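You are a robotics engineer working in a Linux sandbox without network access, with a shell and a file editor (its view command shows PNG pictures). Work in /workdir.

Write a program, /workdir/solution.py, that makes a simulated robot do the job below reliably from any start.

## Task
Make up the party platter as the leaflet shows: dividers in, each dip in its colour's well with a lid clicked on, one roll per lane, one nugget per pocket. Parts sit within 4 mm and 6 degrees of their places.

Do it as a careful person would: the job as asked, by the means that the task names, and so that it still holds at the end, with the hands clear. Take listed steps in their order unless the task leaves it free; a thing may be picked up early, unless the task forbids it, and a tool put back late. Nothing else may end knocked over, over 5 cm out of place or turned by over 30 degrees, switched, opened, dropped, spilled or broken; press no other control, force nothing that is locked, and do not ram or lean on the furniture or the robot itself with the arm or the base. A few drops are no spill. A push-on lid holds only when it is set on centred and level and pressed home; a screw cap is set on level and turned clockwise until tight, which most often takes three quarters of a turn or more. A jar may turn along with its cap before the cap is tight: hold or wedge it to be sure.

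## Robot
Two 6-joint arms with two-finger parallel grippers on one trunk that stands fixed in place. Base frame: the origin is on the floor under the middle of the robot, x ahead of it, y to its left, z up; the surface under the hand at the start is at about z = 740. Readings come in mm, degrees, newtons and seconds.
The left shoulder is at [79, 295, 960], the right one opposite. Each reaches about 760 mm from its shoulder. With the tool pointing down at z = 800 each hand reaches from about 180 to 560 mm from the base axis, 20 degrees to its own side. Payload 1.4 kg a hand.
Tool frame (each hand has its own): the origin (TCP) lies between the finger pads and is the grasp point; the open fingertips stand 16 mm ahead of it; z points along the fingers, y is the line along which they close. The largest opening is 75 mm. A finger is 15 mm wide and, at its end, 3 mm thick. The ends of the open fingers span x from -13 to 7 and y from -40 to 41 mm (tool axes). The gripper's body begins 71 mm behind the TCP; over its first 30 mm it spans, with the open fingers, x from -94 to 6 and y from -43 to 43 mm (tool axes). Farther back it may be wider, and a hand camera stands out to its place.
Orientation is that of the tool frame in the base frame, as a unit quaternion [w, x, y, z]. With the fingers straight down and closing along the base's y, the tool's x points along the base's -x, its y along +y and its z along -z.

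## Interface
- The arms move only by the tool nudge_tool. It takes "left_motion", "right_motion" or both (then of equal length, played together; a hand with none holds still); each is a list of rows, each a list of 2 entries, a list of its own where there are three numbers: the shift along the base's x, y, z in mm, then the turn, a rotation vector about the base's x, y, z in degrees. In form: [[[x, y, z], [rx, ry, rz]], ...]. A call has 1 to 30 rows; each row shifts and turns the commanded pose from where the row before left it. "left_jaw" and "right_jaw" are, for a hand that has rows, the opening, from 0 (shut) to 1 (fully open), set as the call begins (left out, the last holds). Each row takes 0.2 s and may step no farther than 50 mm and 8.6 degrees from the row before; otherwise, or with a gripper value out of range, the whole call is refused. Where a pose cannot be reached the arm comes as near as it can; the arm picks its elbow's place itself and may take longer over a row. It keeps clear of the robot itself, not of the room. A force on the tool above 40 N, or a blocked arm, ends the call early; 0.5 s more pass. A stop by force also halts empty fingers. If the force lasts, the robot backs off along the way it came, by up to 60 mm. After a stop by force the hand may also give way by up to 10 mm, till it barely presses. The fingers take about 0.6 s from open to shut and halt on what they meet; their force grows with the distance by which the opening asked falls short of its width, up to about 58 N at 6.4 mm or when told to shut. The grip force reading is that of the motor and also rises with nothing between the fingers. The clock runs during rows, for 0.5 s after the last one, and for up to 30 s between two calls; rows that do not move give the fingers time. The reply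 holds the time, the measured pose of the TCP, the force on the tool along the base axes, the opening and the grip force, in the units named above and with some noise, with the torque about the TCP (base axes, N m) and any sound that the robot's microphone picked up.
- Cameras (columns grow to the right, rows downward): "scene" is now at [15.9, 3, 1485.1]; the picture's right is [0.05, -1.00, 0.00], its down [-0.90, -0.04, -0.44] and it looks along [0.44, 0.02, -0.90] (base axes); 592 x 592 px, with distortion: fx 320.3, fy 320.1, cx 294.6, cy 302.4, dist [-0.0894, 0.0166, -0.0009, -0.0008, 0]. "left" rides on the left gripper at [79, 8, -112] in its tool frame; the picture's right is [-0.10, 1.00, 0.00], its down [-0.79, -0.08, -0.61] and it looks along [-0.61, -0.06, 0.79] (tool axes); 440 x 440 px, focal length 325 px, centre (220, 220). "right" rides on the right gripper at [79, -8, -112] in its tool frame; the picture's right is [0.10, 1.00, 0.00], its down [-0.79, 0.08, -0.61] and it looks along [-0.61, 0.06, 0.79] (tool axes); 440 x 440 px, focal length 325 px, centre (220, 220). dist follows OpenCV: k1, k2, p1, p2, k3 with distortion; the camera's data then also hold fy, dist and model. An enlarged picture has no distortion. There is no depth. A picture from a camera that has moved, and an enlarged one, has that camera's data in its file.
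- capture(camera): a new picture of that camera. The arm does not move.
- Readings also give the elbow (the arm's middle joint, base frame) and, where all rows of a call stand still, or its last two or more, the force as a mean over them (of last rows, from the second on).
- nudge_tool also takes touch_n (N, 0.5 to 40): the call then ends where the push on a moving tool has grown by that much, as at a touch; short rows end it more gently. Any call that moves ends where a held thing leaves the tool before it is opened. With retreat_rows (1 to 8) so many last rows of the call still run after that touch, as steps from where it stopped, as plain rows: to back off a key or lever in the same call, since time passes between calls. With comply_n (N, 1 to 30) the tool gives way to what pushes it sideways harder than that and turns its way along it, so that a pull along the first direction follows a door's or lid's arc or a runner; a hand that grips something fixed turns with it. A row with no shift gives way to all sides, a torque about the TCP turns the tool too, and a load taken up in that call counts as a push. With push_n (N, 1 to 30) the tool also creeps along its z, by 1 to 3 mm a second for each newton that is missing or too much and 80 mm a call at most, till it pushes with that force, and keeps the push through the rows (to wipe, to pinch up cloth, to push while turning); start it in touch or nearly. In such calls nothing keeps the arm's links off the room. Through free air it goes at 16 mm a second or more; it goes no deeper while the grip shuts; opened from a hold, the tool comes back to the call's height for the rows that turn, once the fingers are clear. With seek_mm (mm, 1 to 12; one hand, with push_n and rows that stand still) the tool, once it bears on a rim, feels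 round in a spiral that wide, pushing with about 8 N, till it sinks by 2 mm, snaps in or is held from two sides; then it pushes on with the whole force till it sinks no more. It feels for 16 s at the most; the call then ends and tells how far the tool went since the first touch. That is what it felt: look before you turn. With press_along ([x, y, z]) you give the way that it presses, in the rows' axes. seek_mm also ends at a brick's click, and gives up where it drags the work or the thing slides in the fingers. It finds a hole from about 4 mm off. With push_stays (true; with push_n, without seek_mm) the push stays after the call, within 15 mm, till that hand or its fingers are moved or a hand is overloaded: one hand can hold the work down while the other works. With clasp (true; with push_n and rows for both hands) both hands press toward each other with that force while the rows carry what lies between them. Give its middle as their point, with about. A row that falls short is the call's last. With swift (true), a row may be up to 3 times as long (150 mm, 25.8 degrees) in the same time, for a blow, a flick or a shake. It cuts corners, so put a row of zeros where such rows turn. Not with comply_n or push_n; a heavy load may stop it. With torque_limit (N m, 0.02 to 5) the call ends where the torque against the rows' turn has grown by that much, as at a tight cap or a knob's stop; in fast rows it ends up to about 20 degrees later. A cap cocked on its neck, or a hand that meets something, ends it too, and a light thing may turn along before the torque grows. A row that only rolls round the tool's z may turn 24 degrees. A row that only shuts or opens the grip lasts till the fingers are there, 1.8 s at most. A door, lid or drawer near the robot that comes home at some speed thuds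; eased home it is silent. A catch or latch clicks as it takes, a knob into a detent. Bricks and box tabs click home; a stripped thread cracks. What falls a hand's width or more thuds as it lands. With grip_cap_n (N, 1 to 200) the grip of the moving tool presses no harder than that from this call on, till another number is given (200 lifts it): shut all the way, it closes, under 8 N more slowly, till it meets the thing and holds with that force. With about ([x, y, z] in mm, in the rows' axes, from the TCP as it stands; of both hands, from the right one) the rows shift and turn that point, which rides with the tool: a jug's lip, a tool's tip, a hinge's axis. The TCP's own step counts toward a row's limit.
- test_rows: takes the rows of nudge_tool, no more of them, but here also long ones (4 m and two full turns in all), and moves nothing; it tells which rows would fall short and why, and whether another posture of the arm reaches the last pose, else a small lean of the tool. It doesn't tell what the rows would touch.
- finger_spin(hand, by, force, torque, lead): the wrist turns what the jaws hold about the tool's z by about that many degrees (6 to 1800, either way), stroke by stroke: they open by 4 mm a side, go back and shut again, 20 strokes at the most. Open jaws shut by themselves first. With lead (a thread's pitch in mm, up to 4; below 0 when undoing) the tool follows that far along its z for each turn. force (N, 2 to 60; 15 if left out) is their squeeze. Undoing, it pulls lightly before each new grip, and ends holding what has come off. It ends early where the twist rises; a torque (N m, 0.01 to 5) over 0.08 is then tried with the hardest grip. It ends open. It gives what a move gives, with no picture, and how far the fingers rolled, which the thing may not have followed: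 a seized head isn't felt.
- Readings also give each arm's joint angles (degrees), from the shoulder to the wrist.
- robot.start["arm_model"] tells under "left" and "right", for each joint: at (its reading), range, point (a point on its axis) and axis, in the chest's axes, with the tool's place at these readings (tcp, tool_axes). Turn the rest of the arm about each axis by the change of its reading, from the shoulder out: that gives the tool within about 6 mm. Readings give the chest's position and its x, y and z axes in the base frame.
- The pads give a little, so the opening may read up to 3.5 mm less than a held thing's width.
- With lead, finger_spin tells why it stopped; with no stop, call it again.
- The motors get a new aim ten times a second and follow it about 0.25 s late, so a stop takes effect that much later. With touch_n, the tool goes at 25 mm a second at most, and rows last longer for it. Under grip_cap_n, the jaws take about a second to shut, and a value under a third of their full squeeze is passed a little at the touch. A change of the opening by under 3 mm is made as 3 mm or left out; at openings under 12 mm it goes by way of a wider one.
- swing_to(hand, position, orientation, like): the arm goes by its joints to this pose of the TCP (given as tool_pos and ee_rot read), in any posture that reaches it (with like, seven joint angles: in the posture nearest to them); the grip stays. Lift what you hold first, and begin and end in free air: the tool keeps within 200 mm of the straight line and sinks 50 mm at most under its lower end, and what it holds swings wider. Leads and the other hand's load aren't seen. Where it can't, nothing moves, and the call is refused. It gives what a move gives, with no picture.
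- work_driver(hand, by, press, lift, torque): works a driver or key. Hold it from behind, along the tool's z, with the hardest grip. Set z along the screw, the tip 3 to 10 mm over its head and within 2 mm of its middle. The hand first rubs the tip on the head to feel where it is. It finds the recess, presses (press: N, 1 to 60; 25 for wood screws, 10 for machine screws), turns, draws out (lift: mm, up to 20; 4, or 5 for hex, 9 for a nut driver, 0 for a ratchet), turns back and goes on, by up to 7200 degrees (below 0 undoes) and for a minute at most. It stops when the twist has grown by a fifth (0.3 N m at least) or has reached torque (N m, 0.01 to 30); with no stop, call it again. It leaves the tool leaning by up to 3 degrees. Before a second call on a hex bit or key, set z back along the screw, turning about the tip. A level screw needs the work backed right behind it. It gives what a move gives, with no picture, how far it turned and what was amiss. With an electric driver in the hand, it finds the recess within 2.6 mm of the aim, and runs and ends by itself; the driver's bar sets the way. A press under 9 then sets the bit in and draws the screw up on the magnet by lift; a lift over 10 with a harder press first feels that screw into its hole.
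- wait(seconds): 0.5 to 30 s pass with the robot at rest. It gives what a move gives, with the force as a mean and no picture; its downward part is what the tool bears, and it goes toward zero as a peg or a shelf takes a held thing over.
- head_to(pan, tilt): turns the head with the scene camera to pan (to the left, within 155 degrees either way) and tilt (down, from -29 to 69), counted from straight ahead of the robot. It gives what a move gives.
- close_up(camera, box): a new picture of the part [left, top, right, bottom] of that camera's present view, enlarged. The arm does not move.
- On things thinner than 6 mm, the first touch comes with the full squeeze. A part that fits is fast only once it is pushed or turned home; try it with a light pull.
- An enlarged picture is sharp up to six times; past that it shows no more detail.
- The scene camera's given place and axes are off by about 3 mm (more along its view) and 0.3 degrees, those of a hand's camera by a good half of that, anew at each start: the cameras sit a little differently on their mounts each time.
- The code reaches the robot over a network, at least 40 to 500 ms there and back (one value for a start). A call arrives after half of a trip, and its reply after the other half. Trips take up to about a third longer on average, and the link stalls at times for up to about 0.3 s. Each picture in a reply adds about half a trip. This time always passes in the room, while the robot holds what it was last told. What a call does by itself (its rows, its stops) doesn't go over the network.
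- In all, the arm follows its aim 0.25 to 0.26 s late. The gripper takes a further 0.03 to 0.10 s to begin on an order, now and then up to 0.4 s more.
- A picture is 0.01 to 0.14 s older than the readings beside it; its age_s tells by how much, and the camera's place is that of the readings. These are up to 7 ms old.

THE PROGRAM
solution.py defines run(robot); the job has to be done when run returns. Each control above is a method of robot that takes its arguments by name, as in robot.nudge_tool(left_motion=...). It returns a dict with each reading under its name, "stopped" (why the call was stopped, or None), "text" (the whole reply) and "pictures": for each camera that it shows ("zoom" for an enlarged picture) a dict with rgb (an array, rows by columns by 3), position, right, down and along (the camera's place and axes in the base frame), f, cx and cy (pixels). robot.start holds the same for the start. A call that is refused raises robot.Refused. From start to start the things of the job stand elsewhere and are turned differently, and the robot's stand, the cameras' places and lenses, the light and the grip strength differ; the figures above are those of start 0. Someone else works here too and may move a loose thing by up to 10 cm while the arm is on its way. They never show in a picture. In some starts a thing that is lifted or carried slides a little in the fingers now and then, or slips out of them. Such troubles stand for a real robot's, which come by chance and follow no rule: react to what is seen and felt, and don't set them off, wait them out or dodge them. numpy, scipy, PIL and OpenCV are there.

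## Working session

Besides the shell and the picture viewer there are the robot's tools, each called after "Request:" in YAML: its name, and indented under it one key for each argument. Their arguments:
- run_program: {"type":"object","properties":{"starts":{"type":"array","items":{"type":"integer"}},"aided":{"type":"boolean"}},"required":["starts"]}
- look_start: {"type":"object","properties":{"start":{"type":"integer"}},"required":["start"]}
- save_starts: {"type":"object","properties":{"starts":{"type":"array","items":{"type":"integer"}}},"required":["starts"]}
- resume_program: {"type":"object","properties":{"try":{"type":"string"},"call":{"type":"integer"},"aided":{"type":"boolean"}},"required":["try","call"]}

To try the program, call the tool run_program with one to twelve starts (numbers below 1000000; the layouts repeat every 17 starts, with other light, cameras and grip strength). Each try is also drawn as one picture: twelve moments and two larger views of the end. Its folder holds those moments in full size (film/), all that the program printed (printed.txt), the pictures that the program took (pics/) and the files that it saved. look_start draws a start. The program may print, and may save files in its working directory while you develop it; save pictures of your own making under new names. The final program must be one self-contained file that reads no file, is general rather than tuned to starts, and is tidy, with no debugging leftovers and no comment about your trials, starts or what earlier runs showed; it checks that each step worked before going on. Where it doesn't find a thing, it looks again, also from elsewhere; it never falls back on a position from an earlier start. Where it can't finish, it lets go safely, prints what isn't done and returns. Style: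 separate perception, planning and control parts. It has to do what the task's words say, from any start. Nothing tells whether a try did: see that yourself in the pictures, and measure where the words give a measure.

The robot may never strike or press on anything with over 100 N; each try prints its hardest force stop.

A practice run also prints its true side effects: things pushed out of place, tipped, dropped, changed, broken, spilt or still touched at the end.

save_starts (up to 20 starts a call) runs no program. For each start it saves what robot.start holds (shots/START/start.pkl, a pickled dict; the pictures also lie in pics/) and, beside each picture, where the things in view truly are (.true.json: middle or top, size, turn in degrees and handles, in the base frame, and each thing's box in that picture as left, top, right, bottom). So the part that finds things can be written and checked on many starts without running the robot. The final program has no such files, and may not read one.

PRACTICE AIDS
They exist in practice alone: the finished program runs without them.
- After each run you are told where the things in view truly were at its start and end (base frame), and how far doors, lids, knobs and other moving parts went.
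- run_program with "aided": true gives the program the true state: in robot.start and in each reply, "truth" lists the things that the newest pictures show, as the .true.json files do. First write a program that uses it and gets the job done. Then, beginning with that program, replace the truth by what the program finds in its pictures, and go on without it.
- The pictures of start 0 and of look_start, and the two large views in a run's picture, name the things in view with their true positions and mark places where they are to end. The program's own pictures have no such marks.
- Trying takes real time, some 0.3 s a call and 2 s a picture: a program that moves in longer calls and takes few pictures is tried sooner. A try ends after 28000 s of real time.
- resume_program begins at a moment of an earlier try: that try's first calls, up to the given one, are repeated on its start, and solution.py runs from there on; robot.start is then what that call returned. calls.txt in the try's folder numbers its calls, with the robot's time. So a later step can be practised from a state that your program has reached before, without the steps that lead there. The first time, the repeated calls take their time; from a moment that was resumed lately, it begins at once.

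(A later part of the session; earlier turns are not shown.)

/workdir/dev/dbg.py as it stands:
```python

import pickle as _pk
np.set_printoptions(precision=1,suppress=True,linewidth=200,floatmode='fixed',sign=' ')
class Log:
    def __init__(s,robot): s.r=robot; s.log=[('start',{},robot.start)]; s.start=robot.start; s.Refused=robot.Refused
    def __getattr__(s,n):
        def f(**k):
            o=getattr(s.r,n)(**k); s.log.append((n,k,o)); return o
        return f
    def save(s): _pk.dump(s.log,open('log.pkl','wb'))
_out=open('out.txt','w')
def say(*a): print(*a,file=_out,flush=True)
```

```bash
cd /workdir; cut -c1-190 runs/013_start6/out.txt | sed 's/{}//; s/  */ /g; s/lag \[[^]]*\]//'
```

```text
cal right 327 338
cal right 334 342
cal right 341 354
cal right 198 220
divider seen [ 1.7 0.1 -0.2 0.3 0.4 0.3] 322 457
 at t 34.6 miss [-0.7 -0.5 -0.4 0.0 0.1 0.0]  F [4.6, 0.3, -1.1] gap 22.3 0.1 
 shut t 36.4 miss [-0.6 0.4 -0.6 0.0 0.1 0.1]  F [0.0, 0.1, 0.3] gap 3.2 31.3 
 up12 t 38.3 miss [-3.4 0.5 -2.6 0.1 0.7 0.0]  F [0.4, -0.7, -1.8] gap 3.2 31.5 
 up t 40.9 miss [-3.2 0.9 -2.5 -0.0 0.6 0.0]  F [-0.4, 0.3, -1.1] gap 3.2 30.7 
 platter 285 294 [-1.4 0.0 -0.4 -0.1 0.1 0.1]
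 held [ 2.7 0.5 -0.6 1.8 1.1 -0.7] 150 331
 down32 t 48.4 miss [-2.0 -0.7 -6.2 -0.5 0.3 0.1]  F [2.0, 2.7, -0.4] gap 3.2 31.0 
 down26 t 49.2 miss [-1.6 -0.7 -0.6 -0.4 0.0 0.2]  F [-3.3, -6.6, -0.7] gap 3.2 31.4 
 down21 t 50.2 miss [-0.9 -1.0 2.2 -0.2 -0.1 -0.1]  F [-0.2, 0.5, 0.0] gap 3.2 30.7 
 down16 t 51.4 miss [ 1.0 -1.1 4.0 -0.1 -0.2 0.0]  F [-0.8, -1.6, 1.2] gap 3.2 31.0 
 down8 t 53.0 miss [ 0.7 -0.6 7.5 -0.2 -0.4 0.1]  F [-2.5, -0.1, 3.3] gap 3.5 32.0 
 down3 t 54.8 miss [-0.2 -0.7 5.0 -0.3 -0.3 0.2]  F [-1.9, -1.4, 7.1] gap 3.5 31.5 
 down0 t 56.3 miss [-0.4 -0.4 7.6 -0.1 -0.1 0.3]  F [-3.1, -2.5, 10.9] gap 3.5 31.6 
 down-2 t 57.7 miss [-0.6 -0.4 9.1 -0.1 -0.1 0.2]  F [-4.4, -2.1, 14.9] gap 3.5 31.6 
 open t 59.5 miss [-1.2 -0.8 8.9 -0.4 -0.1 0.5]  F [0.3, 0.8, 0.9] gap 16.3 0.2 
 truth {'name': 'platter divider', 'centre': [350.0, 88.0, 765.0], 'size': [4.0, 240.0, 38.0], 'yaw': -93.0, 'tilt': 0, 'foot_top_z': [746.0, 784.0]}
 goal [ 348.0 87.2 763.0] -3.095458346903255
divider seen [ 0.8 0.8 0.8 1.8 0.3 0.4] 330 466
 at t 78.3 miss [-0.0 -0.6 -0.0 -0.1 -0.1 -0.0]  F [1.0, 0.8, 0.6] gap 22.3 0.0 
 shut t 80.1 miss [-1.2 -0.1 -1.8 -0.1 0.4 0.2]  F [0.7, 0.4, 0.0] gap 3.5 31.3 
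 up12 t 81.9 miss [-2.1 0.6 -3.0 -0.0 0.6 0.1]  F [-0.2, -0.8, -1.1] gap 3.5 30.7 
 up t 84.5 miss [-2.4 1.4 -3.5 0.0 0.8 0.1]  F [0.4, -0.3, -1.2] gap 3.5 30.9 
 platter 270 282 [-0.8 0.5 -0.1 -0.0 0.2 -0.0]
 held [ 3.5 -0.1 -1.2 3.0 1.9 -1.1] 75 325
 down32 t 91.9 miss [-1.6 -0.3 -4.7 -0.5 0.1 -0.1]  F [2.9, 6.0, -2.1] gap 3.5 31.5 
 down26 t 92.7 miss [ 0.6 -1.3 0.7 -0.4 0.1 -0.2]  F [2.8, 5.3, -1.2] gap 3.5 30.8 
 down21 t 93.9 miss [ 0.5 -0.0 2.7 0.2 -0.2 -0.1]  F [0.7, 0.6, 0.4] gap 3.5 30.9 
 down16 t 95.3 miss [ 0.9 -0.3 4.8 0.2 -0.2 -0.1]  F [-1.5, -1.7, 1.9] gap 3.5 31.4 
 down8 t 97.2 miss [ 0.1 -0.1 2.4 -0.2 -0.4 0.1]  F [-1.0, -1.2, 5.4] gap 3.5 31.3 
 down3 t 98.4 miss [-0.1 0.1 7.2 -0.2 -0.3 0.2]  F [-3.3, -3.7, 8.1] gap 3.5 31.0 
 down0 t 100.0 miss [-0.1 0.2 10.2 -0.2 -0.3 0.2]  F [-3.0, -2.0, 8.3] gap 3.5 31.8 
 down-2 t 101.6 miss [-0.1 0.2 12.2 -0.2 -0.3 0.2]  F [-2.4, -2.1, 7.6] gap 3.5 31.0 
 open t 103.1 miss [ 2.1 2.6 5.3 0.6 -0.4 0.2]  F [-1.6, -0.9, 2.4] gap 16.3 0.0 
 truth {'name': 'platter divider', 'centre': [346.0, 4.0, 776.0], 'size': [4.0, 240.0, 38.0], 'yaw': -93.0, 'tilt': 6, 'foot_top_z': [746.0, 807.0]}
 goal [ 343.4 2.3 763.0] -3.097560262338613
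dip seen [-2.3 -1.1 1.1 -0.1 -0.1 0.0] 57 60
 at t 124.7 miss [-0.6 -0.4 0.8 0.3 0.3 0.0]  F [0.1, -0.2, 3.8] gap 67.4 0.0 
 shut t 127.3 miss [-0.9 -0.7 -0.9 -0.1 0.4 0.1]  F [0.0, -1.1, 1.6] gap 49.7 12.2 
 up12 t 131.5 miss [12.7 14.9 11.9 -1.4 -0.2 0.2]  F [-1.7, 0.4, -1.1] gap 49.7 12.3 
 up t 134.2 miss [12.8 15.7 11.0 -1.4 -0.1 0.1]  F [-2.9, -2.3, -1.3] gap 49.7 12.3 
 platter 187 225 [-0.2 0.0 -0.1 -0.1 -0.0 0.1]
 held [-1.0 -0.2 2.3 0.1 2.3 -0.0] 50 55
 down18 t 142.3 miss [-0.6 -0.6 -6.1 -0.6 0.6 0.2]  F [2.4, 2.3, -0.4] gap 49.7 12.3 
 down8 t 143.3 miss [-0.6 -0.3 0.1 0.4 0.0 -0.1]  F [1.5, 2.2, -1.1] gap 49.7 12.7 
 down3 t 144.5 miss [ 0.7 0.4 4.5 0.4 0.0 -0.1]  F [-2.0, -1.4, -0.4] gap 49.7 12.8 
 down0 t 145.7 miss [ 1.1 0.7 1.7 0.5 -0.3 0.0]  F [-1.5, -1.4, 0.1] gap 49.7 12.2 
 open t 147.2 miss [ 1.2 0.7 1.4 0.2 -0.3 -0.0]  F [-1.6, -1.4, 0.5] gap 57.7 0.1 
 cup in well [ 1.0 -0.2 2.7 -0.3 -0.2 -0.0] 53 60
 truth {'name': 'chilli dip cup', 'centre': [317.0, -210.0, 764.0], 'size': [51.0, 51.0, 32.0], 'yaw': -86.0, 'tilt': 0, 'foot_top_z': [748.0, 780.0]}
 goal [ 345.9 44.7 760.0]
dip seen [ 1.3 -0.5 0.2 0.1 1.0 0.0] 52 60
 at t 170.1 miss [ 0.2 -0.3 -0.5 -0.0 0.0 0.1]  F [0.0, -1.8, 1.3] gap 67.6 0.2 
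 shut t 172.5 miss [-1.1 -0.4 -1.4 -0.1 0.4 -0.1]  F [-0.7, -0.6, -0.5] gap 49.7 11.5 
 up12 t 176.1 miss [12.5 14.1 12.5 -1.5 -0.5 0.2]  F [0.8, -1.5, -1.5] gap 49.7 12.0 
 up t 178.8 miss [12.9 15.2 11.7 -1.4 -0.3 -0.0]  F [-0.1, -0.4, -2.0] gap 49.7 12.6 
 platter 206 281 [-0.5 0.4 0.0 -0.1 -0.0 0.0]
 held [-1.0 -0.1 1.5 0.3 1.6 -0.2] 49 52
 down18 t 187.3 miss [ 0.2 -1.2 -4.9 -0.8 0.3 0.2]  F [1.0, 1.5, -0.9] gap 49.7 12.1 
 down8 t 188.5 miss [-0.5 -0.5 1.7 0.1 -0.1 -0.1]  F [0.2, 0.5, -0.7] gap 49.7 12.4 
 down3 t 189.8 miss [ 0.7 1.9 3.5 0.7 -0.4 -0.1]  F [0.0, 0.3, 0.2] gap 49.7 11.4 
 down0 t 191.0 miss [-0.1 0.9 1.8 0.2 -0.1 -0.1]  F [0.2, -0.3, 1.7] gap 49.7 12.1 
 open t 192.4 miss [-0.3 0.1 -0.5 -0.1 0.1 -0.0]  F [-1.0, 0.2, 0.6] gap 57.5 0.0 
 cup in well [ 0.6 -0.1 1.8 -0.5 -0.1 -0.0] 52 60
 truth {'name': 'chilli dip cup', 'centre': [269.0, 50.0, 762.0], 'size': [51.0, 51.0, 32.0], 'yaw': -44.0, 'tilt': 0, 'foot_top_z': [746.0, 778.0]}
 goal [ 268.0 49.0 760.0]
dip seen [-1.9 -1.2 -0.3 0.2 1.1 0.0] 49 60
 at t 215.5 miss [-0.6 -0.1 3.7 0.2 0.5 0.1]  F [0.1, -0.5, 0.2] gap 67.6 0.1 
 shut t 217.9 miss [-1.2 -0.4 2.9 0.1 0.6 0.1]  F [-1.5, 0.6, -0.3] gap 49.7 12.3 
 up12 t 221.6 miss [12.1 12.9 17.6 -1.0 0.1 0.4]  F [-0.1, 0.4, -4.6] gap 49.7 11.7 
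 up t 224.2 miss [12.8 14.6 18.0 -1.4 -0.4 0.2]  F [2.1, -1.3, -0.7] gap 49.7 11.5 
 platter 109 141 [ 0.8 -1.0 -0.6 -0.3 0.0 -0.2]
 held [ 0.4 -0.3 0.1 0.6 2.8 -0.3] 54 54
 down18 t 232.9 miss [-1.1 0.2 -6.5 -0.9 0.8 0.2]  F [1.9, 1.5, -0.3] gap 49.7 12.1 
 down8 t 234.1 miss [-0.0 0.5 1.2 0.4 -0.1 0.2]  F [4.9, 4.4, -1.0] gap 49.7 11.9 
 down3 t 235.3 miss [-0.1 0.1 4.5 0.2 -0.3 0.1]  F [-1.4, -1.7, -0.4] gap 49.7 12.3 
 down0 t 236.5 miss [ 0.3 -0.3 2.7 0.1 -0.3 0.0]  F [-1.3, -0.8, -0.4] gap 49.7 12.5 
 open t 237.9 miss [ 1.0 0.5 1.5 0.1 -0.2 0.0]  F [-1.1, -1.1, 0.0] gap 57.7 0.0 
 cup in well [-1.0 2.0 1.8 -1.0 0.1 -0.0] 58 60
 truth {'name': 'chilli dip cup', 'centre': [269.0, 50.0, 762.0], 'size': [51.0, 51.0, 32.0], 'yaw': -44.0, 'tilt': 0, 'foot_top_z': [746.0, 778.0]}
 goal [ 424.1 41.2 760.0]
lid seen [-1.2 -0.0 0.2 -0.2 0.0 -0.0] 86 86
 at t 260.2 miss [-0.0 0.2 0.5 0.0 0.2 -0.1]  F [0.1, 0.5, 1.4] gap 71.8 0.0 
 shut t 262.4 miss [-1.4 0.2 -0.7 0.2 0.3 0.2]  F [0.1, -0.9, 0.2] gap 56.8 13.1 
 up12 t 267.1 miss [28.5 23.5 12.1 -2.0 -0.9 1.5]  F [-0.1, -0.7, -1.2] gap 56.8 13.5 
 up t 269.7 miss [29.4 24.5 11.2 -2.0 -1.0 1.5]  F [-0.5, 0.7, -1.4] gap 56.8 13.0 
 platter 103 192 [-0.1 -0.3 -0.3 -0.1 -0.1 0.0]
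 held [ 0.9 0.3 -0.1 0.0 -0.2 -0.0] 71 101
 down7 t 279.8 miss [ 0.2 -0.9 -0.6 -0.5 0.6 0.4]  F [0.0, 0.5, 0.2] gap 56.8 13.7 
 down2 t 280.9 miss [-0.3 -0.5 1.2 -0.2 0.3 0.0]  F [1.9, 1.4, -0.8] gap 56.8 13.5 
 down-2 t 281.9 miss [-0.4 -0.4 -1.3 0.2 -0.1 -0.2]  F [-3.9, -3.9, 0.7] gap 56.8 13.2 
 down-5 t 282.9 miss [-0.2 -0.5 -1.4 0.2 -0.2 -0.3]  F [0.8, 0.2, 1.8] gap 56.8 14.0 
 down-8 t 283.9 miss [-0.2 -0.3 -1.4 0.2 -0.2 -0.3]  F [1.3, 2.0, 2.3] gap 56.8 13.3 
 open t 285.5 miss [ 0.6 -0.1 -2.0 0.3 -0.4 -0.3]  F [-0.5, -1.8, -0.1] gap 63.7 0.0 
 lid on cup [-0.0 0.1 -5.9 -1.1 0.5 0.0] 86 86
 press t 297.0 miss [ 0.6 0.5 -2.5 0.3 -0.2 -0.1]  F [1.8, 1.1, 0.6] gap 0.0 39.2 
 press t 297.9 miss [ 0.5 0.4 -4.6 0.3 -0.3 -0.1]  F [1.3, 1.3, 2.0] gap 0.0 39.4 
 press t 298.7 miss [ 1.1 1.0 -4.4 0.5 -0.4 -0.0]  F [1.0, 0.6, 1.3] gap 0.0 39.3 
 press t 299.5 miss [ 0.6 1.1 -6.0 0.7 -0.5 -0.1]  F [0.2, 0.1, 0.4] gap 0.0 39.7 
 press t 300.3 miss [ 1.0 1.0 -6.5 0.7 -0.5 -0.1]  F [0.4, -1.7, 2.8] gap 0.0 39.7 
 press t 301.1 miss [ 1.0 1.1 -7.1 0.7 -0.5 -0.1]  F [-3.5, -4.4, 3.0] gap 0.0 39.3 
 press t 301.9 miss [ 1.5 0.6 -6.8 0.7 -0.5 -0.3]  F [-0.4, 0.7, 3.8] gap 0.0 38.9 
 lid on cup [ 0.1 -0.5 -6.0 -1.0 0.4 -0.0] 85 85
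lid seen [-0.7 0.5 0.3 -0.5 0.2 0.0] 81 83
 at t 320.7 miss [-0.2 -0.4 -1.4 0.1 0.1 0.0]  F [-1.5, -0.1, 1.1] gap 74.5 0.1 
 shut t 323.1 miss [-0.9 0.2 -2.5 0.3 0.1 0.0]  F [-0.2, 0.0, -0.3] gap 56.8 13.8 
 up12 t 327.8 miss [32.5 23.6 13.9 -1.9 -1.4 1.7]  F [-2.5, -1.5, -0.5] gap 56.8 13.0 
 up t 330.4 miss [30.7 24.2 7.9 -1.9 -0.7 1.8]  F [0.6, -0.2, -0.4] gap 56.8 13.4 
 platter 124 268 [ 0.1 -0.1 0.1 -0.1 -0.1 -0.0]
 held [-0.0 0.4 0.2 -0.6 -0.7 0.3] 75 100
 down7 t 340.5 miss [ 0.9 -2.5 2.4 -0.8 0.4 -0.1]  F [3.9, 7.2, -1.7] gap 56.8 12.9 
 down2 t 341.5 miss [-0.3 -0.9 1.5 -0.2 0.2 -0.0]  F [-1.5, -2.3, 0.0] gap 56.8 13.4 
 down-2 t 342.5 miss [ 0.5 2.2 1.1 0.3 -0.2 0.2]  F [0.1, -0.5, -0.2] gap 56.8 14.0 
 down-5 t 343.6 miss [ 1.0 3.8 0.3 0.9 -0.4 -0.0]  F [-0.1, 0.6, 0.8] gap 56.8 13.9 
 down-8 t 344.6 miss [ 0.7 3.9 -0.1 0.8 -0.5 0.1]  F [0.5, -1.7, 3.3] gap 56.8 13.7 
 open t 346.2 miss [ 1.2 3.2 -1.7 1.1 -0.6 0.1]  F [0.0, -0.2, 0.7] gap 63.7 0.0 
 lid on cup [ 0.5 -1.3 -4.9 -1.0 0.3 -0.0] 88 89
 press t 357.9 miss [ 0.7 1.0 -1.0 0.2 0.0 -0.1]  F [0.5, 0.7, 0.3] gap 0.0 39.2 
 press t 358.7 miss [ 1.3 1.5 -1.8 0.5 -0.1 -0.2]  F [0.0, 1.5, -0.2] gap 0.0 39.2 
 press t 359.6 miss [ 1.8 2.3 -2.6 0.6 -0.2 -0.2]  F [-0.9, -2.4, 1.7] gap 0.0 39.4 
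 press t 360.4 miss [ 1.1 2.2 -5.7 0.6 -0.2 -0.2]  F [-1.7, -3.9, 1.4] gap 0.0 39.6 
 press t 361.2 miss [ 1.3 2.1 -5.7 0.6 -0.2 -0.2]  F [0.8, 1.3, 2.3] gap 0.0 39.2 
 press t 362.0 miss [ 1.9 2.1 -5.7 0.6 -0.2 -0.2]  F [0.5, 0.4, 3.7] gap 0.0 38.5 
 press t 362.9 miss [ 1.7 2.2 -5.9 0.7 -0.2 -0.2]  F [-0.6, -0.1, 4.9] gap 0.0 38.9 
 lid on cup [ 0.2 -0.8 -4.9 -1.1 0.3 0.0] 89 90
lid seen [ 0.0 0.0 0.0 0.0 0.0 0.0] 0 86
 at t 381.3 miss [ 0.4 -0.0 -0.0 0.0 0.0 0.1]  F [0.5, -0.1, 2.7] gap 71.8 0.0 
 shut t 386.8 miss [-1.1 -0.0 -1.2 0.1 0.4 0.3]  F [1.0, -0.4, 0.9] gap 0.0 0.1 
 up12 t 391.4 miss [30.7 22.9 11.9 -1.7 -1.2 1.7]  F [-2.0, -0.8, 0.0] gap 0.0 0.1 
 up t 394.0 miss [31.1 23.8 9.5 -1.8 -1.0 1.6]  F [-1.3, -0.6, -1.6] gap 0.0 0.0 
 platter 72 129 [-0.1 -0.3 -0.4 -0.1 -0.0 -0.0]
 held [ 2.5 0.4 3.7 -0.7 10.4 0.6] 17 99
 down7 t 404.1 miss [-1.7 -1.8 -1.5 -0.4 0.5 -0.2]  F [2.9, 1.3, -0.3] gap 0.0 0.1 
 down2 t 405.1 miss [-0.7 -1.1 0.1 -0.3 0.4 0.1]  F [-1.2, -1.4, -0.7] gap 0.0 0.0 
 down-2 t 406.1 miss [ 1.7 1.6 0.4 0.3 -0.4 0.2]  F [1.6, 1.9, 0.1] gap 0.0 0.0 
 down-5 t 407.1 miss [ 0.9 1.1 -1.4 0.3 -0.5 0.4]  F [1.9, 0.8, -0.9] gap 0.0 0.1 
 down-8 t 408.1 miss [ 2.0 2.3 -1.4 0.5 -0.6 0.4]  F [-0.5, 0.8, 1.1] gap 0.0 0.1 
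 open t 409.9 miss [ 2.2 2.8 -1.4 0.7 -0.8 0.3]  F [-0.4, 0.1, 0.2] gap 63.9 0.1 
 lid on cup [ 1.5 1.8 -10.3 6.8 4.6 0.0] 64 120
 press t 421.4 miss [ 1.3 1.8 1.0 0.3 -0.4 0.1]  F [0.0, -1.1, 1.3] gap 0.0 39.4 
 press t 422.3 miss [ 0.8 2.5 -1.1 0.4 -0.4 0.1]  F [-0.8, -0.4, 1.0] gap 0.0 39.6 
 press t 423.1 miss [ 1.0 1.8 -3.0 0.5 -0.5 0.0]  F [2.3, 2.7, 0.7] gap 0.0 38.7 
 press t 424.0 miss [ 0.7 1.5 -6.5 0.3 -0.3 0.1]  F [-1.1, -0.9, 0.9] gap 0.0 39.1 
 press t 424.8 miss [ 1.2 1.8 -8.6 0.3 -0.3 0.1]  F [0.3, -0.1, 1.3] gap 0.0 38.9 
 press t 425.6 miss [ 1.1 2.0 -9.5 0.4 -0.4 0.0]  F [-0.2, -0.3, 1.0] gap 0.0 39.1 
 press t 426.4 miss [ 1.3 1.8 -9.8 0.4 -0.4 0.0]  F [-0.1, -1.2, 2.5] gap 0.0 39.1 
 lid on cup [-0.1 -0.0 -6.4 6.4 6.4 0.1] 67 120
```

```bash
cd /workdir; ls; ls src dev runs; cat build.sh
```

```text
build.sh
dev
lib.py
mont.py
pics
runs
shots
solution.py
src
start0
tmp
dev:
a1.py
a2.py
a3.py
a4.py
a5.py
a6.py
data.py
dbg.py
e1.py
e2.py
e3.py
e4.py
kin.py
mont.py
t1.py
t10.py
t2.py
t3.py
t4.py
t5.py
t6.py
t7.py
t8.py
t9.py
trk.py
vis.py
x0.py
x1.py
x2.py

runs:
002_start0
003_start0
004_start0
005_start0
006_start2
006_start4
007_start1
007_start10
007_start11
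007_start12
007_start13
007_start14
007_start3
007_start5
007_start6
007_start7
007_start8
007_start9
008_start15
008_start16
008_start17
009_start17
010_start17
011_start12
012_start6
013_start6

src:
10_geometry.py
20_robot.py
30_parts.py
40_views.py
50_platter.py
55_sight.py
80_arm.py
#!/bin/bash
# build.sh -> lib.py (all of src) ; build.sh dev/x.py -> solution.py = lib + dev/dbg.py + x ; build.sh final -> solution.py = lib
cd /workdir; cat src/*.py > lib.py
if [ "$1" = final ]; then cp lib.py solution.py; elif [ -n "$1" ]; then cat lib.py dev/dbg.py "$@" > solution.py; fi
```

```bash
cd /workdir; cat src/10_geometry.py src/20_robot.py src/30_parts.py
```

```text
"""Makes up the party platter: dividers, dips, lids, rolls and nuggets, in the leaflet's order.

Lengths are in mm and angles in degrees. A pose is a 4 x 4 matrix; a small change of a pose is six
numbers, a shift and a rotation vector along the base's axes, about the pose's own origin.
"""
import itertools
from dataclasses import dataclass, field

import cv2
import numpy as np

# ======================================================================================
# Geometry
# ======================================================================================

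UP = np.array([0.0, 0.0, 1.0])
DEG = np.pi / 180


def rot(vector):
    return cv2.Rodrigues(np.asarray(vector, float) * DEG)[0]


def rotvec(R):
    return cv2.Rodrigues(np.ascontiguousarray(R))[0].ravel() / DEG


def rx(angle):
    return rot([angle, 0, 0])


def ry(angle):
    return rot([0, angle, 0])


def rz(angle):
    return rot([0, 0, angle])


def frame(position=(0, 0, 0), R=np.eye(3)):
    T = np.eye(4)
    T[:3, :3], T[:3, 3] = R, position
    return T


def inverse(T):
    return frame(-T[:3, :3].T @ T[:3, 3], T[:3, :3].T)


def apply(T, points):
    return np.asarray(points, float) @ T[:3, :3].T + T[:3, 3]


def shifted(T, shift):
    return frame(T[:3, 3] + shift, T[:3, :3])


def changed(T, change):
    return frame(T[:3, 3] + change[:3], rot(change[3:]) @ T[:3, :3])


def difference(A, B):
    """The change that takes pose B to pose A."""
    return np.r_[A[:3, 3] - B[:3, 3], rotvec(A[:3, :3] @ B[:3, :3].T)]


def lever(arm):
    """Turns a change about one point into the same change about a point `arm` farther on."""
    A = np.eye(6)
    A[:3, 3:] = np.cross(np.eye(3), arm).T * DEG
    return A


def norm(v):
    return float(np.linalg.norm(v))


def unit(v):
    return v / np.maximum(np.linalg.norm(v, axis=-1, keepdims=True), 1e-9)


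def wrap(angle, period=360.0):
    return (angle + period / 2) % period - period / 2


def heading(T):
    return float(np.arctan2(T[1, 0], T[0, 0]) / DEG)


def slant(T):
    return float(np.arccos(np.clip(T[2, 2], -1, 1)) / DEG)


def circle(count):
    a = np.arange(count) * 2 * np.pi / count
    return np.c_[np.cos(a), np.sin(a), 0 * a]


def from_quaternion(q):
    v = np.asarray(q[1:], float)
    return rot(unit(v) * 2 * np.arctan2(norm(v), q[0]) / DEG)


def to_quaternion(R):
    v = rotvec(R) * DEG
    return np.r_[np.cos(norm(v) / 2), unit(v) * np.sin(norm(v) / 2)]


# ======================================================================================
# The robot's build
# ======================================================================================

SIDE = {"left": -1, "right": 1}
JOINT_LOW = np.array([-148.0, -88, 2, -88, 2, -118])
JOINT_HIGH = np.array([173.0, 118, 175, 88, 178, 118])
UPPER_ARM, FOREARM, WRIST_LINK = 264.0, np.array([-60.0, 0, 245]), 74.0
WRIST_TO_TCP = np.array([44.0, 0, 166.25])
FULL_GAP = 75.0
FINGER_TIP = 16.0

# A finger as the hand's camera sees it; y counts outward from the pad.
FINGER_OUTLINE = np.array([[5.5, 0.6, 15.6], [8.8, 1.7, 11.3], [8.5, 4.4, -4.6], [8.3, 12.8, -29.7],
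                           [9.4, 22, -53], [8.2, 24, -64.8], [-60, 3, -70], [-41.2, 2, -25.2],
                           [-15.5, 0.7, 2.4], [-6.8, 0.8, 14]])


def shoulder(hand):
    return np.array([60.0, -300.0 * SIDE[hand], 960.0])


def pointing(yaw=0.0, tilt=0.0, lean=0.0):
    """Fingers down, tilted away from the camera's side and leaning along the closing line."""
    return rz(yaw) @ rx(lean) @ ry(180 - tilt)


def camera_mount(hand):
    s = -SIDE[hand]
    axes = np.array([[-0.0975 * s, 0.9952, 0], [-0.7872, -0.077 * s, -0.6119], [-0.609, -0.0598 * s, 0.7909]])
    return frame([79, 7.7 * s, -112.5], rot(rotvec(axes.T)))


def chain(hand, q):
    """The joints' origins from the shoulder to the wrist, and the tool's pose."""
    s = SIDE[hand]
    R = rz(s * q[0])
    points = [shoulder(hand) + R @ [20, 0, 0]]
    for angle, link in zip(q[1:4], (UPPER_ARM * UP, FOREARM, WRIST_LINK * UP)):
        R = R @ ry(angle)
        points.append(points[-1] + R @ link)
    R = R @ rx(s * (q[4] - 90)) @ rz(s * q[5])
    return np.array(points), frame(points[-1] + R @ WRIST_TO_TCP, R)


def forward(hand, q):
    return chain(hand, q)[1]


def solve_joints(hand, T):
    """Joint angles for one tool pose or a stack of them; NaN where the arm is too short."""
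    s = SIDE[hand]
    R = T[..., :3, :3]
    w = T[..., :3, 3] - R @ WRIST_TO_TCP - shoulder(hand)
    azimuth = np.arctan2(w[..., 1], w[..., 0])
    c, n = np.cos(azimuth)[..., None], np.sin(azimuth)[..., None]
    ahead, across = c * R[..., 0, :] + n * R[..., 1, :], c * R[..., 1, :] - n * R[..., 0, :]
    pitch = np.arctan2(ahead[..., 2], R[..., 2, 2]) % (2 * np.pi)
    r = np.hypot(w[..., 0], w[..., 1]) - 20 - WRIST_LINK * np.sin(pitch)
    z = w[..., 2] - WRIST_LINK * np.cos(pitch)
    length = norm(FOREARM)
    cosine = (r * r + z * z - UPPER_ARM ** 2 - length ** 2) / (2 * UPPER_ARM * length)
    bend = np.arccos(np.where(abs(cosine) <= 1, cosine, np.nan))
    q2 = np.arctan2(r, z) - np.arctan2(length * np.sin(bend), UPPER_ARM + length * np.cos(bend))
    q3 = bend + np.arctan2(-FOREARM[0], FOREARM[2])
    q5 = np.pi / 2 - s * np.arcsin(np.clip(across[..., 2], -1, 1))
    q6 = s * np.arctan2(across[..., 0], across[..., 1])
    return np.stack([s * azimuth, q2, q3, pitch - q2 - q3, q5, q6], -1) / DEG


def droop(hand, q):
    """How far the hand's weight bends each joint beyond its reading."""
    points, tool = chain(hand, q)
    weight_at = points[-1] + tool[:3, :3] @ [5, 0, 55]
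    levers = (weight_at - points[:3]) @ rz(SIDE[hand] * q[0])[:, 0]
    return np.r_[0, levers * [0.0017, -0.0023, 0.0097] + [-0.14, 0.89, -0.17], 0, 0]


class ArmModel:
    """Links an arm's readings to its true pose, given its twelve errors.

    These are an offset on each joint, a shift of the arm as a whole and a shift of its camera.
    The readings are trimmed so that the joints' offsets do not move the tool straight ahead of
    the shoulder.
    """
    DOUBT = [0.3] * 3 + [2.1] * 3 + [0.7] * 3 + [1.4] * 3

    def __init__(self, hand, errors):
        self.hand, self.offsets = hand, errors[:6]
        ahead = frame(shoulder(hand) + [340, 0, -160], pointing())
        trim = ahead[:3, 3] - forward(hand, solve_joints(hand, ahead) + self.offsets)[:3, 3]
        root = shoulder(hand) + trim + errors[6:9] + [0.1, 0.5 * SIDE[hand], -2.9]
        self.base = frame(root, ry(-1.0)) @ frame(-shoulder(hand))
        self.mount = shifted(camera_mount(hand), errors[9:])

    def true_pose(self, read):
        q = solve_joints(self.hand, read) + self.offsets
        return self.base @ forward(self.hand, q + droop(self.hand, q))

    def rough_joints(self, true):
        """The readings at one true pose or a stack of them, but for the droop."""
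        return solve_joints(self.hand, inverse(self.base) @ true) - self.offsets

    def joints(self, true):
        q = self.rough_joints(true)
        if np.isnan(q).any():
            return q
        bent = q + self.offsets
        return q - droop(self.hand, bent - droop(self.hand, bent))


# ======================================================================================
# The platter and its parts
# ======================================================================================

TABLE = 740.0
BOARD = 8.0

# The platter's frame lies on the table under its middle, with y toward the lanes.
PLATTER_HALF = np.array([125.1, 170.0])
FLOOR, RIB_TOP, RING_TOP, RIM_TOP = 4.0, 11.2, 16.4, 26.6
RING_INNER, RING_OUTER = 22.45, 33.95
WELLS = [(x, 0.0) for x in (78.0, 0.0, -78.0)]
SLOTS = [(0.0, 42.4), (0.0, -42.4)]
LANE_PITCH, RIB_SPAN = 39.45, (62.2, 149.5)
LANES = [(k * LANE_PITCH, 106.0) for k in (2.5, 1.5, 0.5, -0.5, -1.5, -2.5)]
POCKETS = [(x, y) for y in (-136.0, -78.0) for x in (78.0, 0.0, -78.0)]
POCKET_HALF = np.array([31.5, 24.5])


@dataclass(frozen=True, eq=False)
class Kind:
    """A sort of part. Its frame lies in its middle, with x along its length and z up."""
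    name: str
    count: int
    half: np.ndarray
    hull: np.ndarray
    round: bool
    grip_force: float
    tip_heights: tuple         # of the fingertips over the part's foot, the best first


def lathe(*rings):
    return np.vstack([circle(16) * radius + UP * z for radius, z in rings])


def roll_hull():
    section = circle(16)[:, :2]
    section = section / (abs(section) ** 2.4).sum(1, keepdims=True) ** (1 / 2.4) * [14.2, 11.4]
    return np.vstack([np.c_[np.full(16, x), section * size]
                      for x, size in ((-49.8, 0.75), (-45.3, 1), (45.3, 1), (49.8, 0.75))])


NUGGET_HULL = np.array([
    [4, 0, 11], [-5.5, 3.5, 11], [1, -7, 10.5], [6.5, 6, 9.5], [-12.5, -1.5, 10.5], [12, -5.5, 10],
    [-4, 10, 8.5], [15, 4, 7.5], [7.5, -12.5, 8], [6, 12.5, 6], [-16, -7, 6], [0, -16, 5], [16.5, 11, 3],
    [-21, 1, 3.5], [18, -14.5, 3.5], [-2, 18, 3], [-18, -15, -0.5], [5, -17.5, 3.5], [10.5, 15.5, 2],
    [24.5, -8, 2], [-10.5, 16, 0.5], [21.5, 12, -2], [-23, 2.5, -1.5], [5, 18, 0], [-21.5, -12.5, -2],
    [-24, -0.5, -1], [23.5, -11, -4.5], [-4.5, 17.5, -4.5], [-16, -15, -6.5], [23.5, 6.5, -5.5],
    [5.5, -17.5, -5], [-23, -6.5, -7], [24, -8.5, -7], [-7.5, 16, -8], [-3.5, -15.5, -8.5], [21.5, 14, -8],
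    [-23.5, 3, -7], [15, -15, -7], [16, -6.5, -9], [-7, -12, -11], [-13, 3.5, -10], [3, 8, -10.5],
    [7, -1, -11], [-2.5, 2.5, -11]])
BOX_CORNERS = np.array(list(itertools.product((-1.0, 1.0), repeat=3)))

DIVIDER = Kind("divider", 2, np.array([120, 2, 19.0]), BOX_CORNERS * [120, 2, 19], False, 30, (17,))
CUP = Kind("dip", 3, np.array([25.5, 25.5, 16]), lathe((20, -16), (25.5, 16)), True, 10, (18,))
LID = Kind("lid", 3, np.array([28.7, 28.7, 4.4]), lathe((28.7, -4.4), (28.7, 4.4)), True, 10, (2,))
ROLL = Kind("roll", 6, np.array([50.3, 14.3, 11.5]), roll_hull(), False, 4.5, (6,))
NUGGET = Kind("nugget", 6, np.array([24.3, 17.8, 11]), NUGGET_HULL, False, 4.5, (4,))
SAUCE_RADIUS, SAUCE_LEVEL = 23.3, 11.0
LID_INNER = 26.1


@dataclass(eq=False)
class Part:
    kind: Kind
    pose: np.ndarray
    colour: str = ""

    @property
    def centre(self):
        return self.pose[:3, 3]

    @property
    def corners(self):
        return apply(self.pose, self.kind.hull)
```

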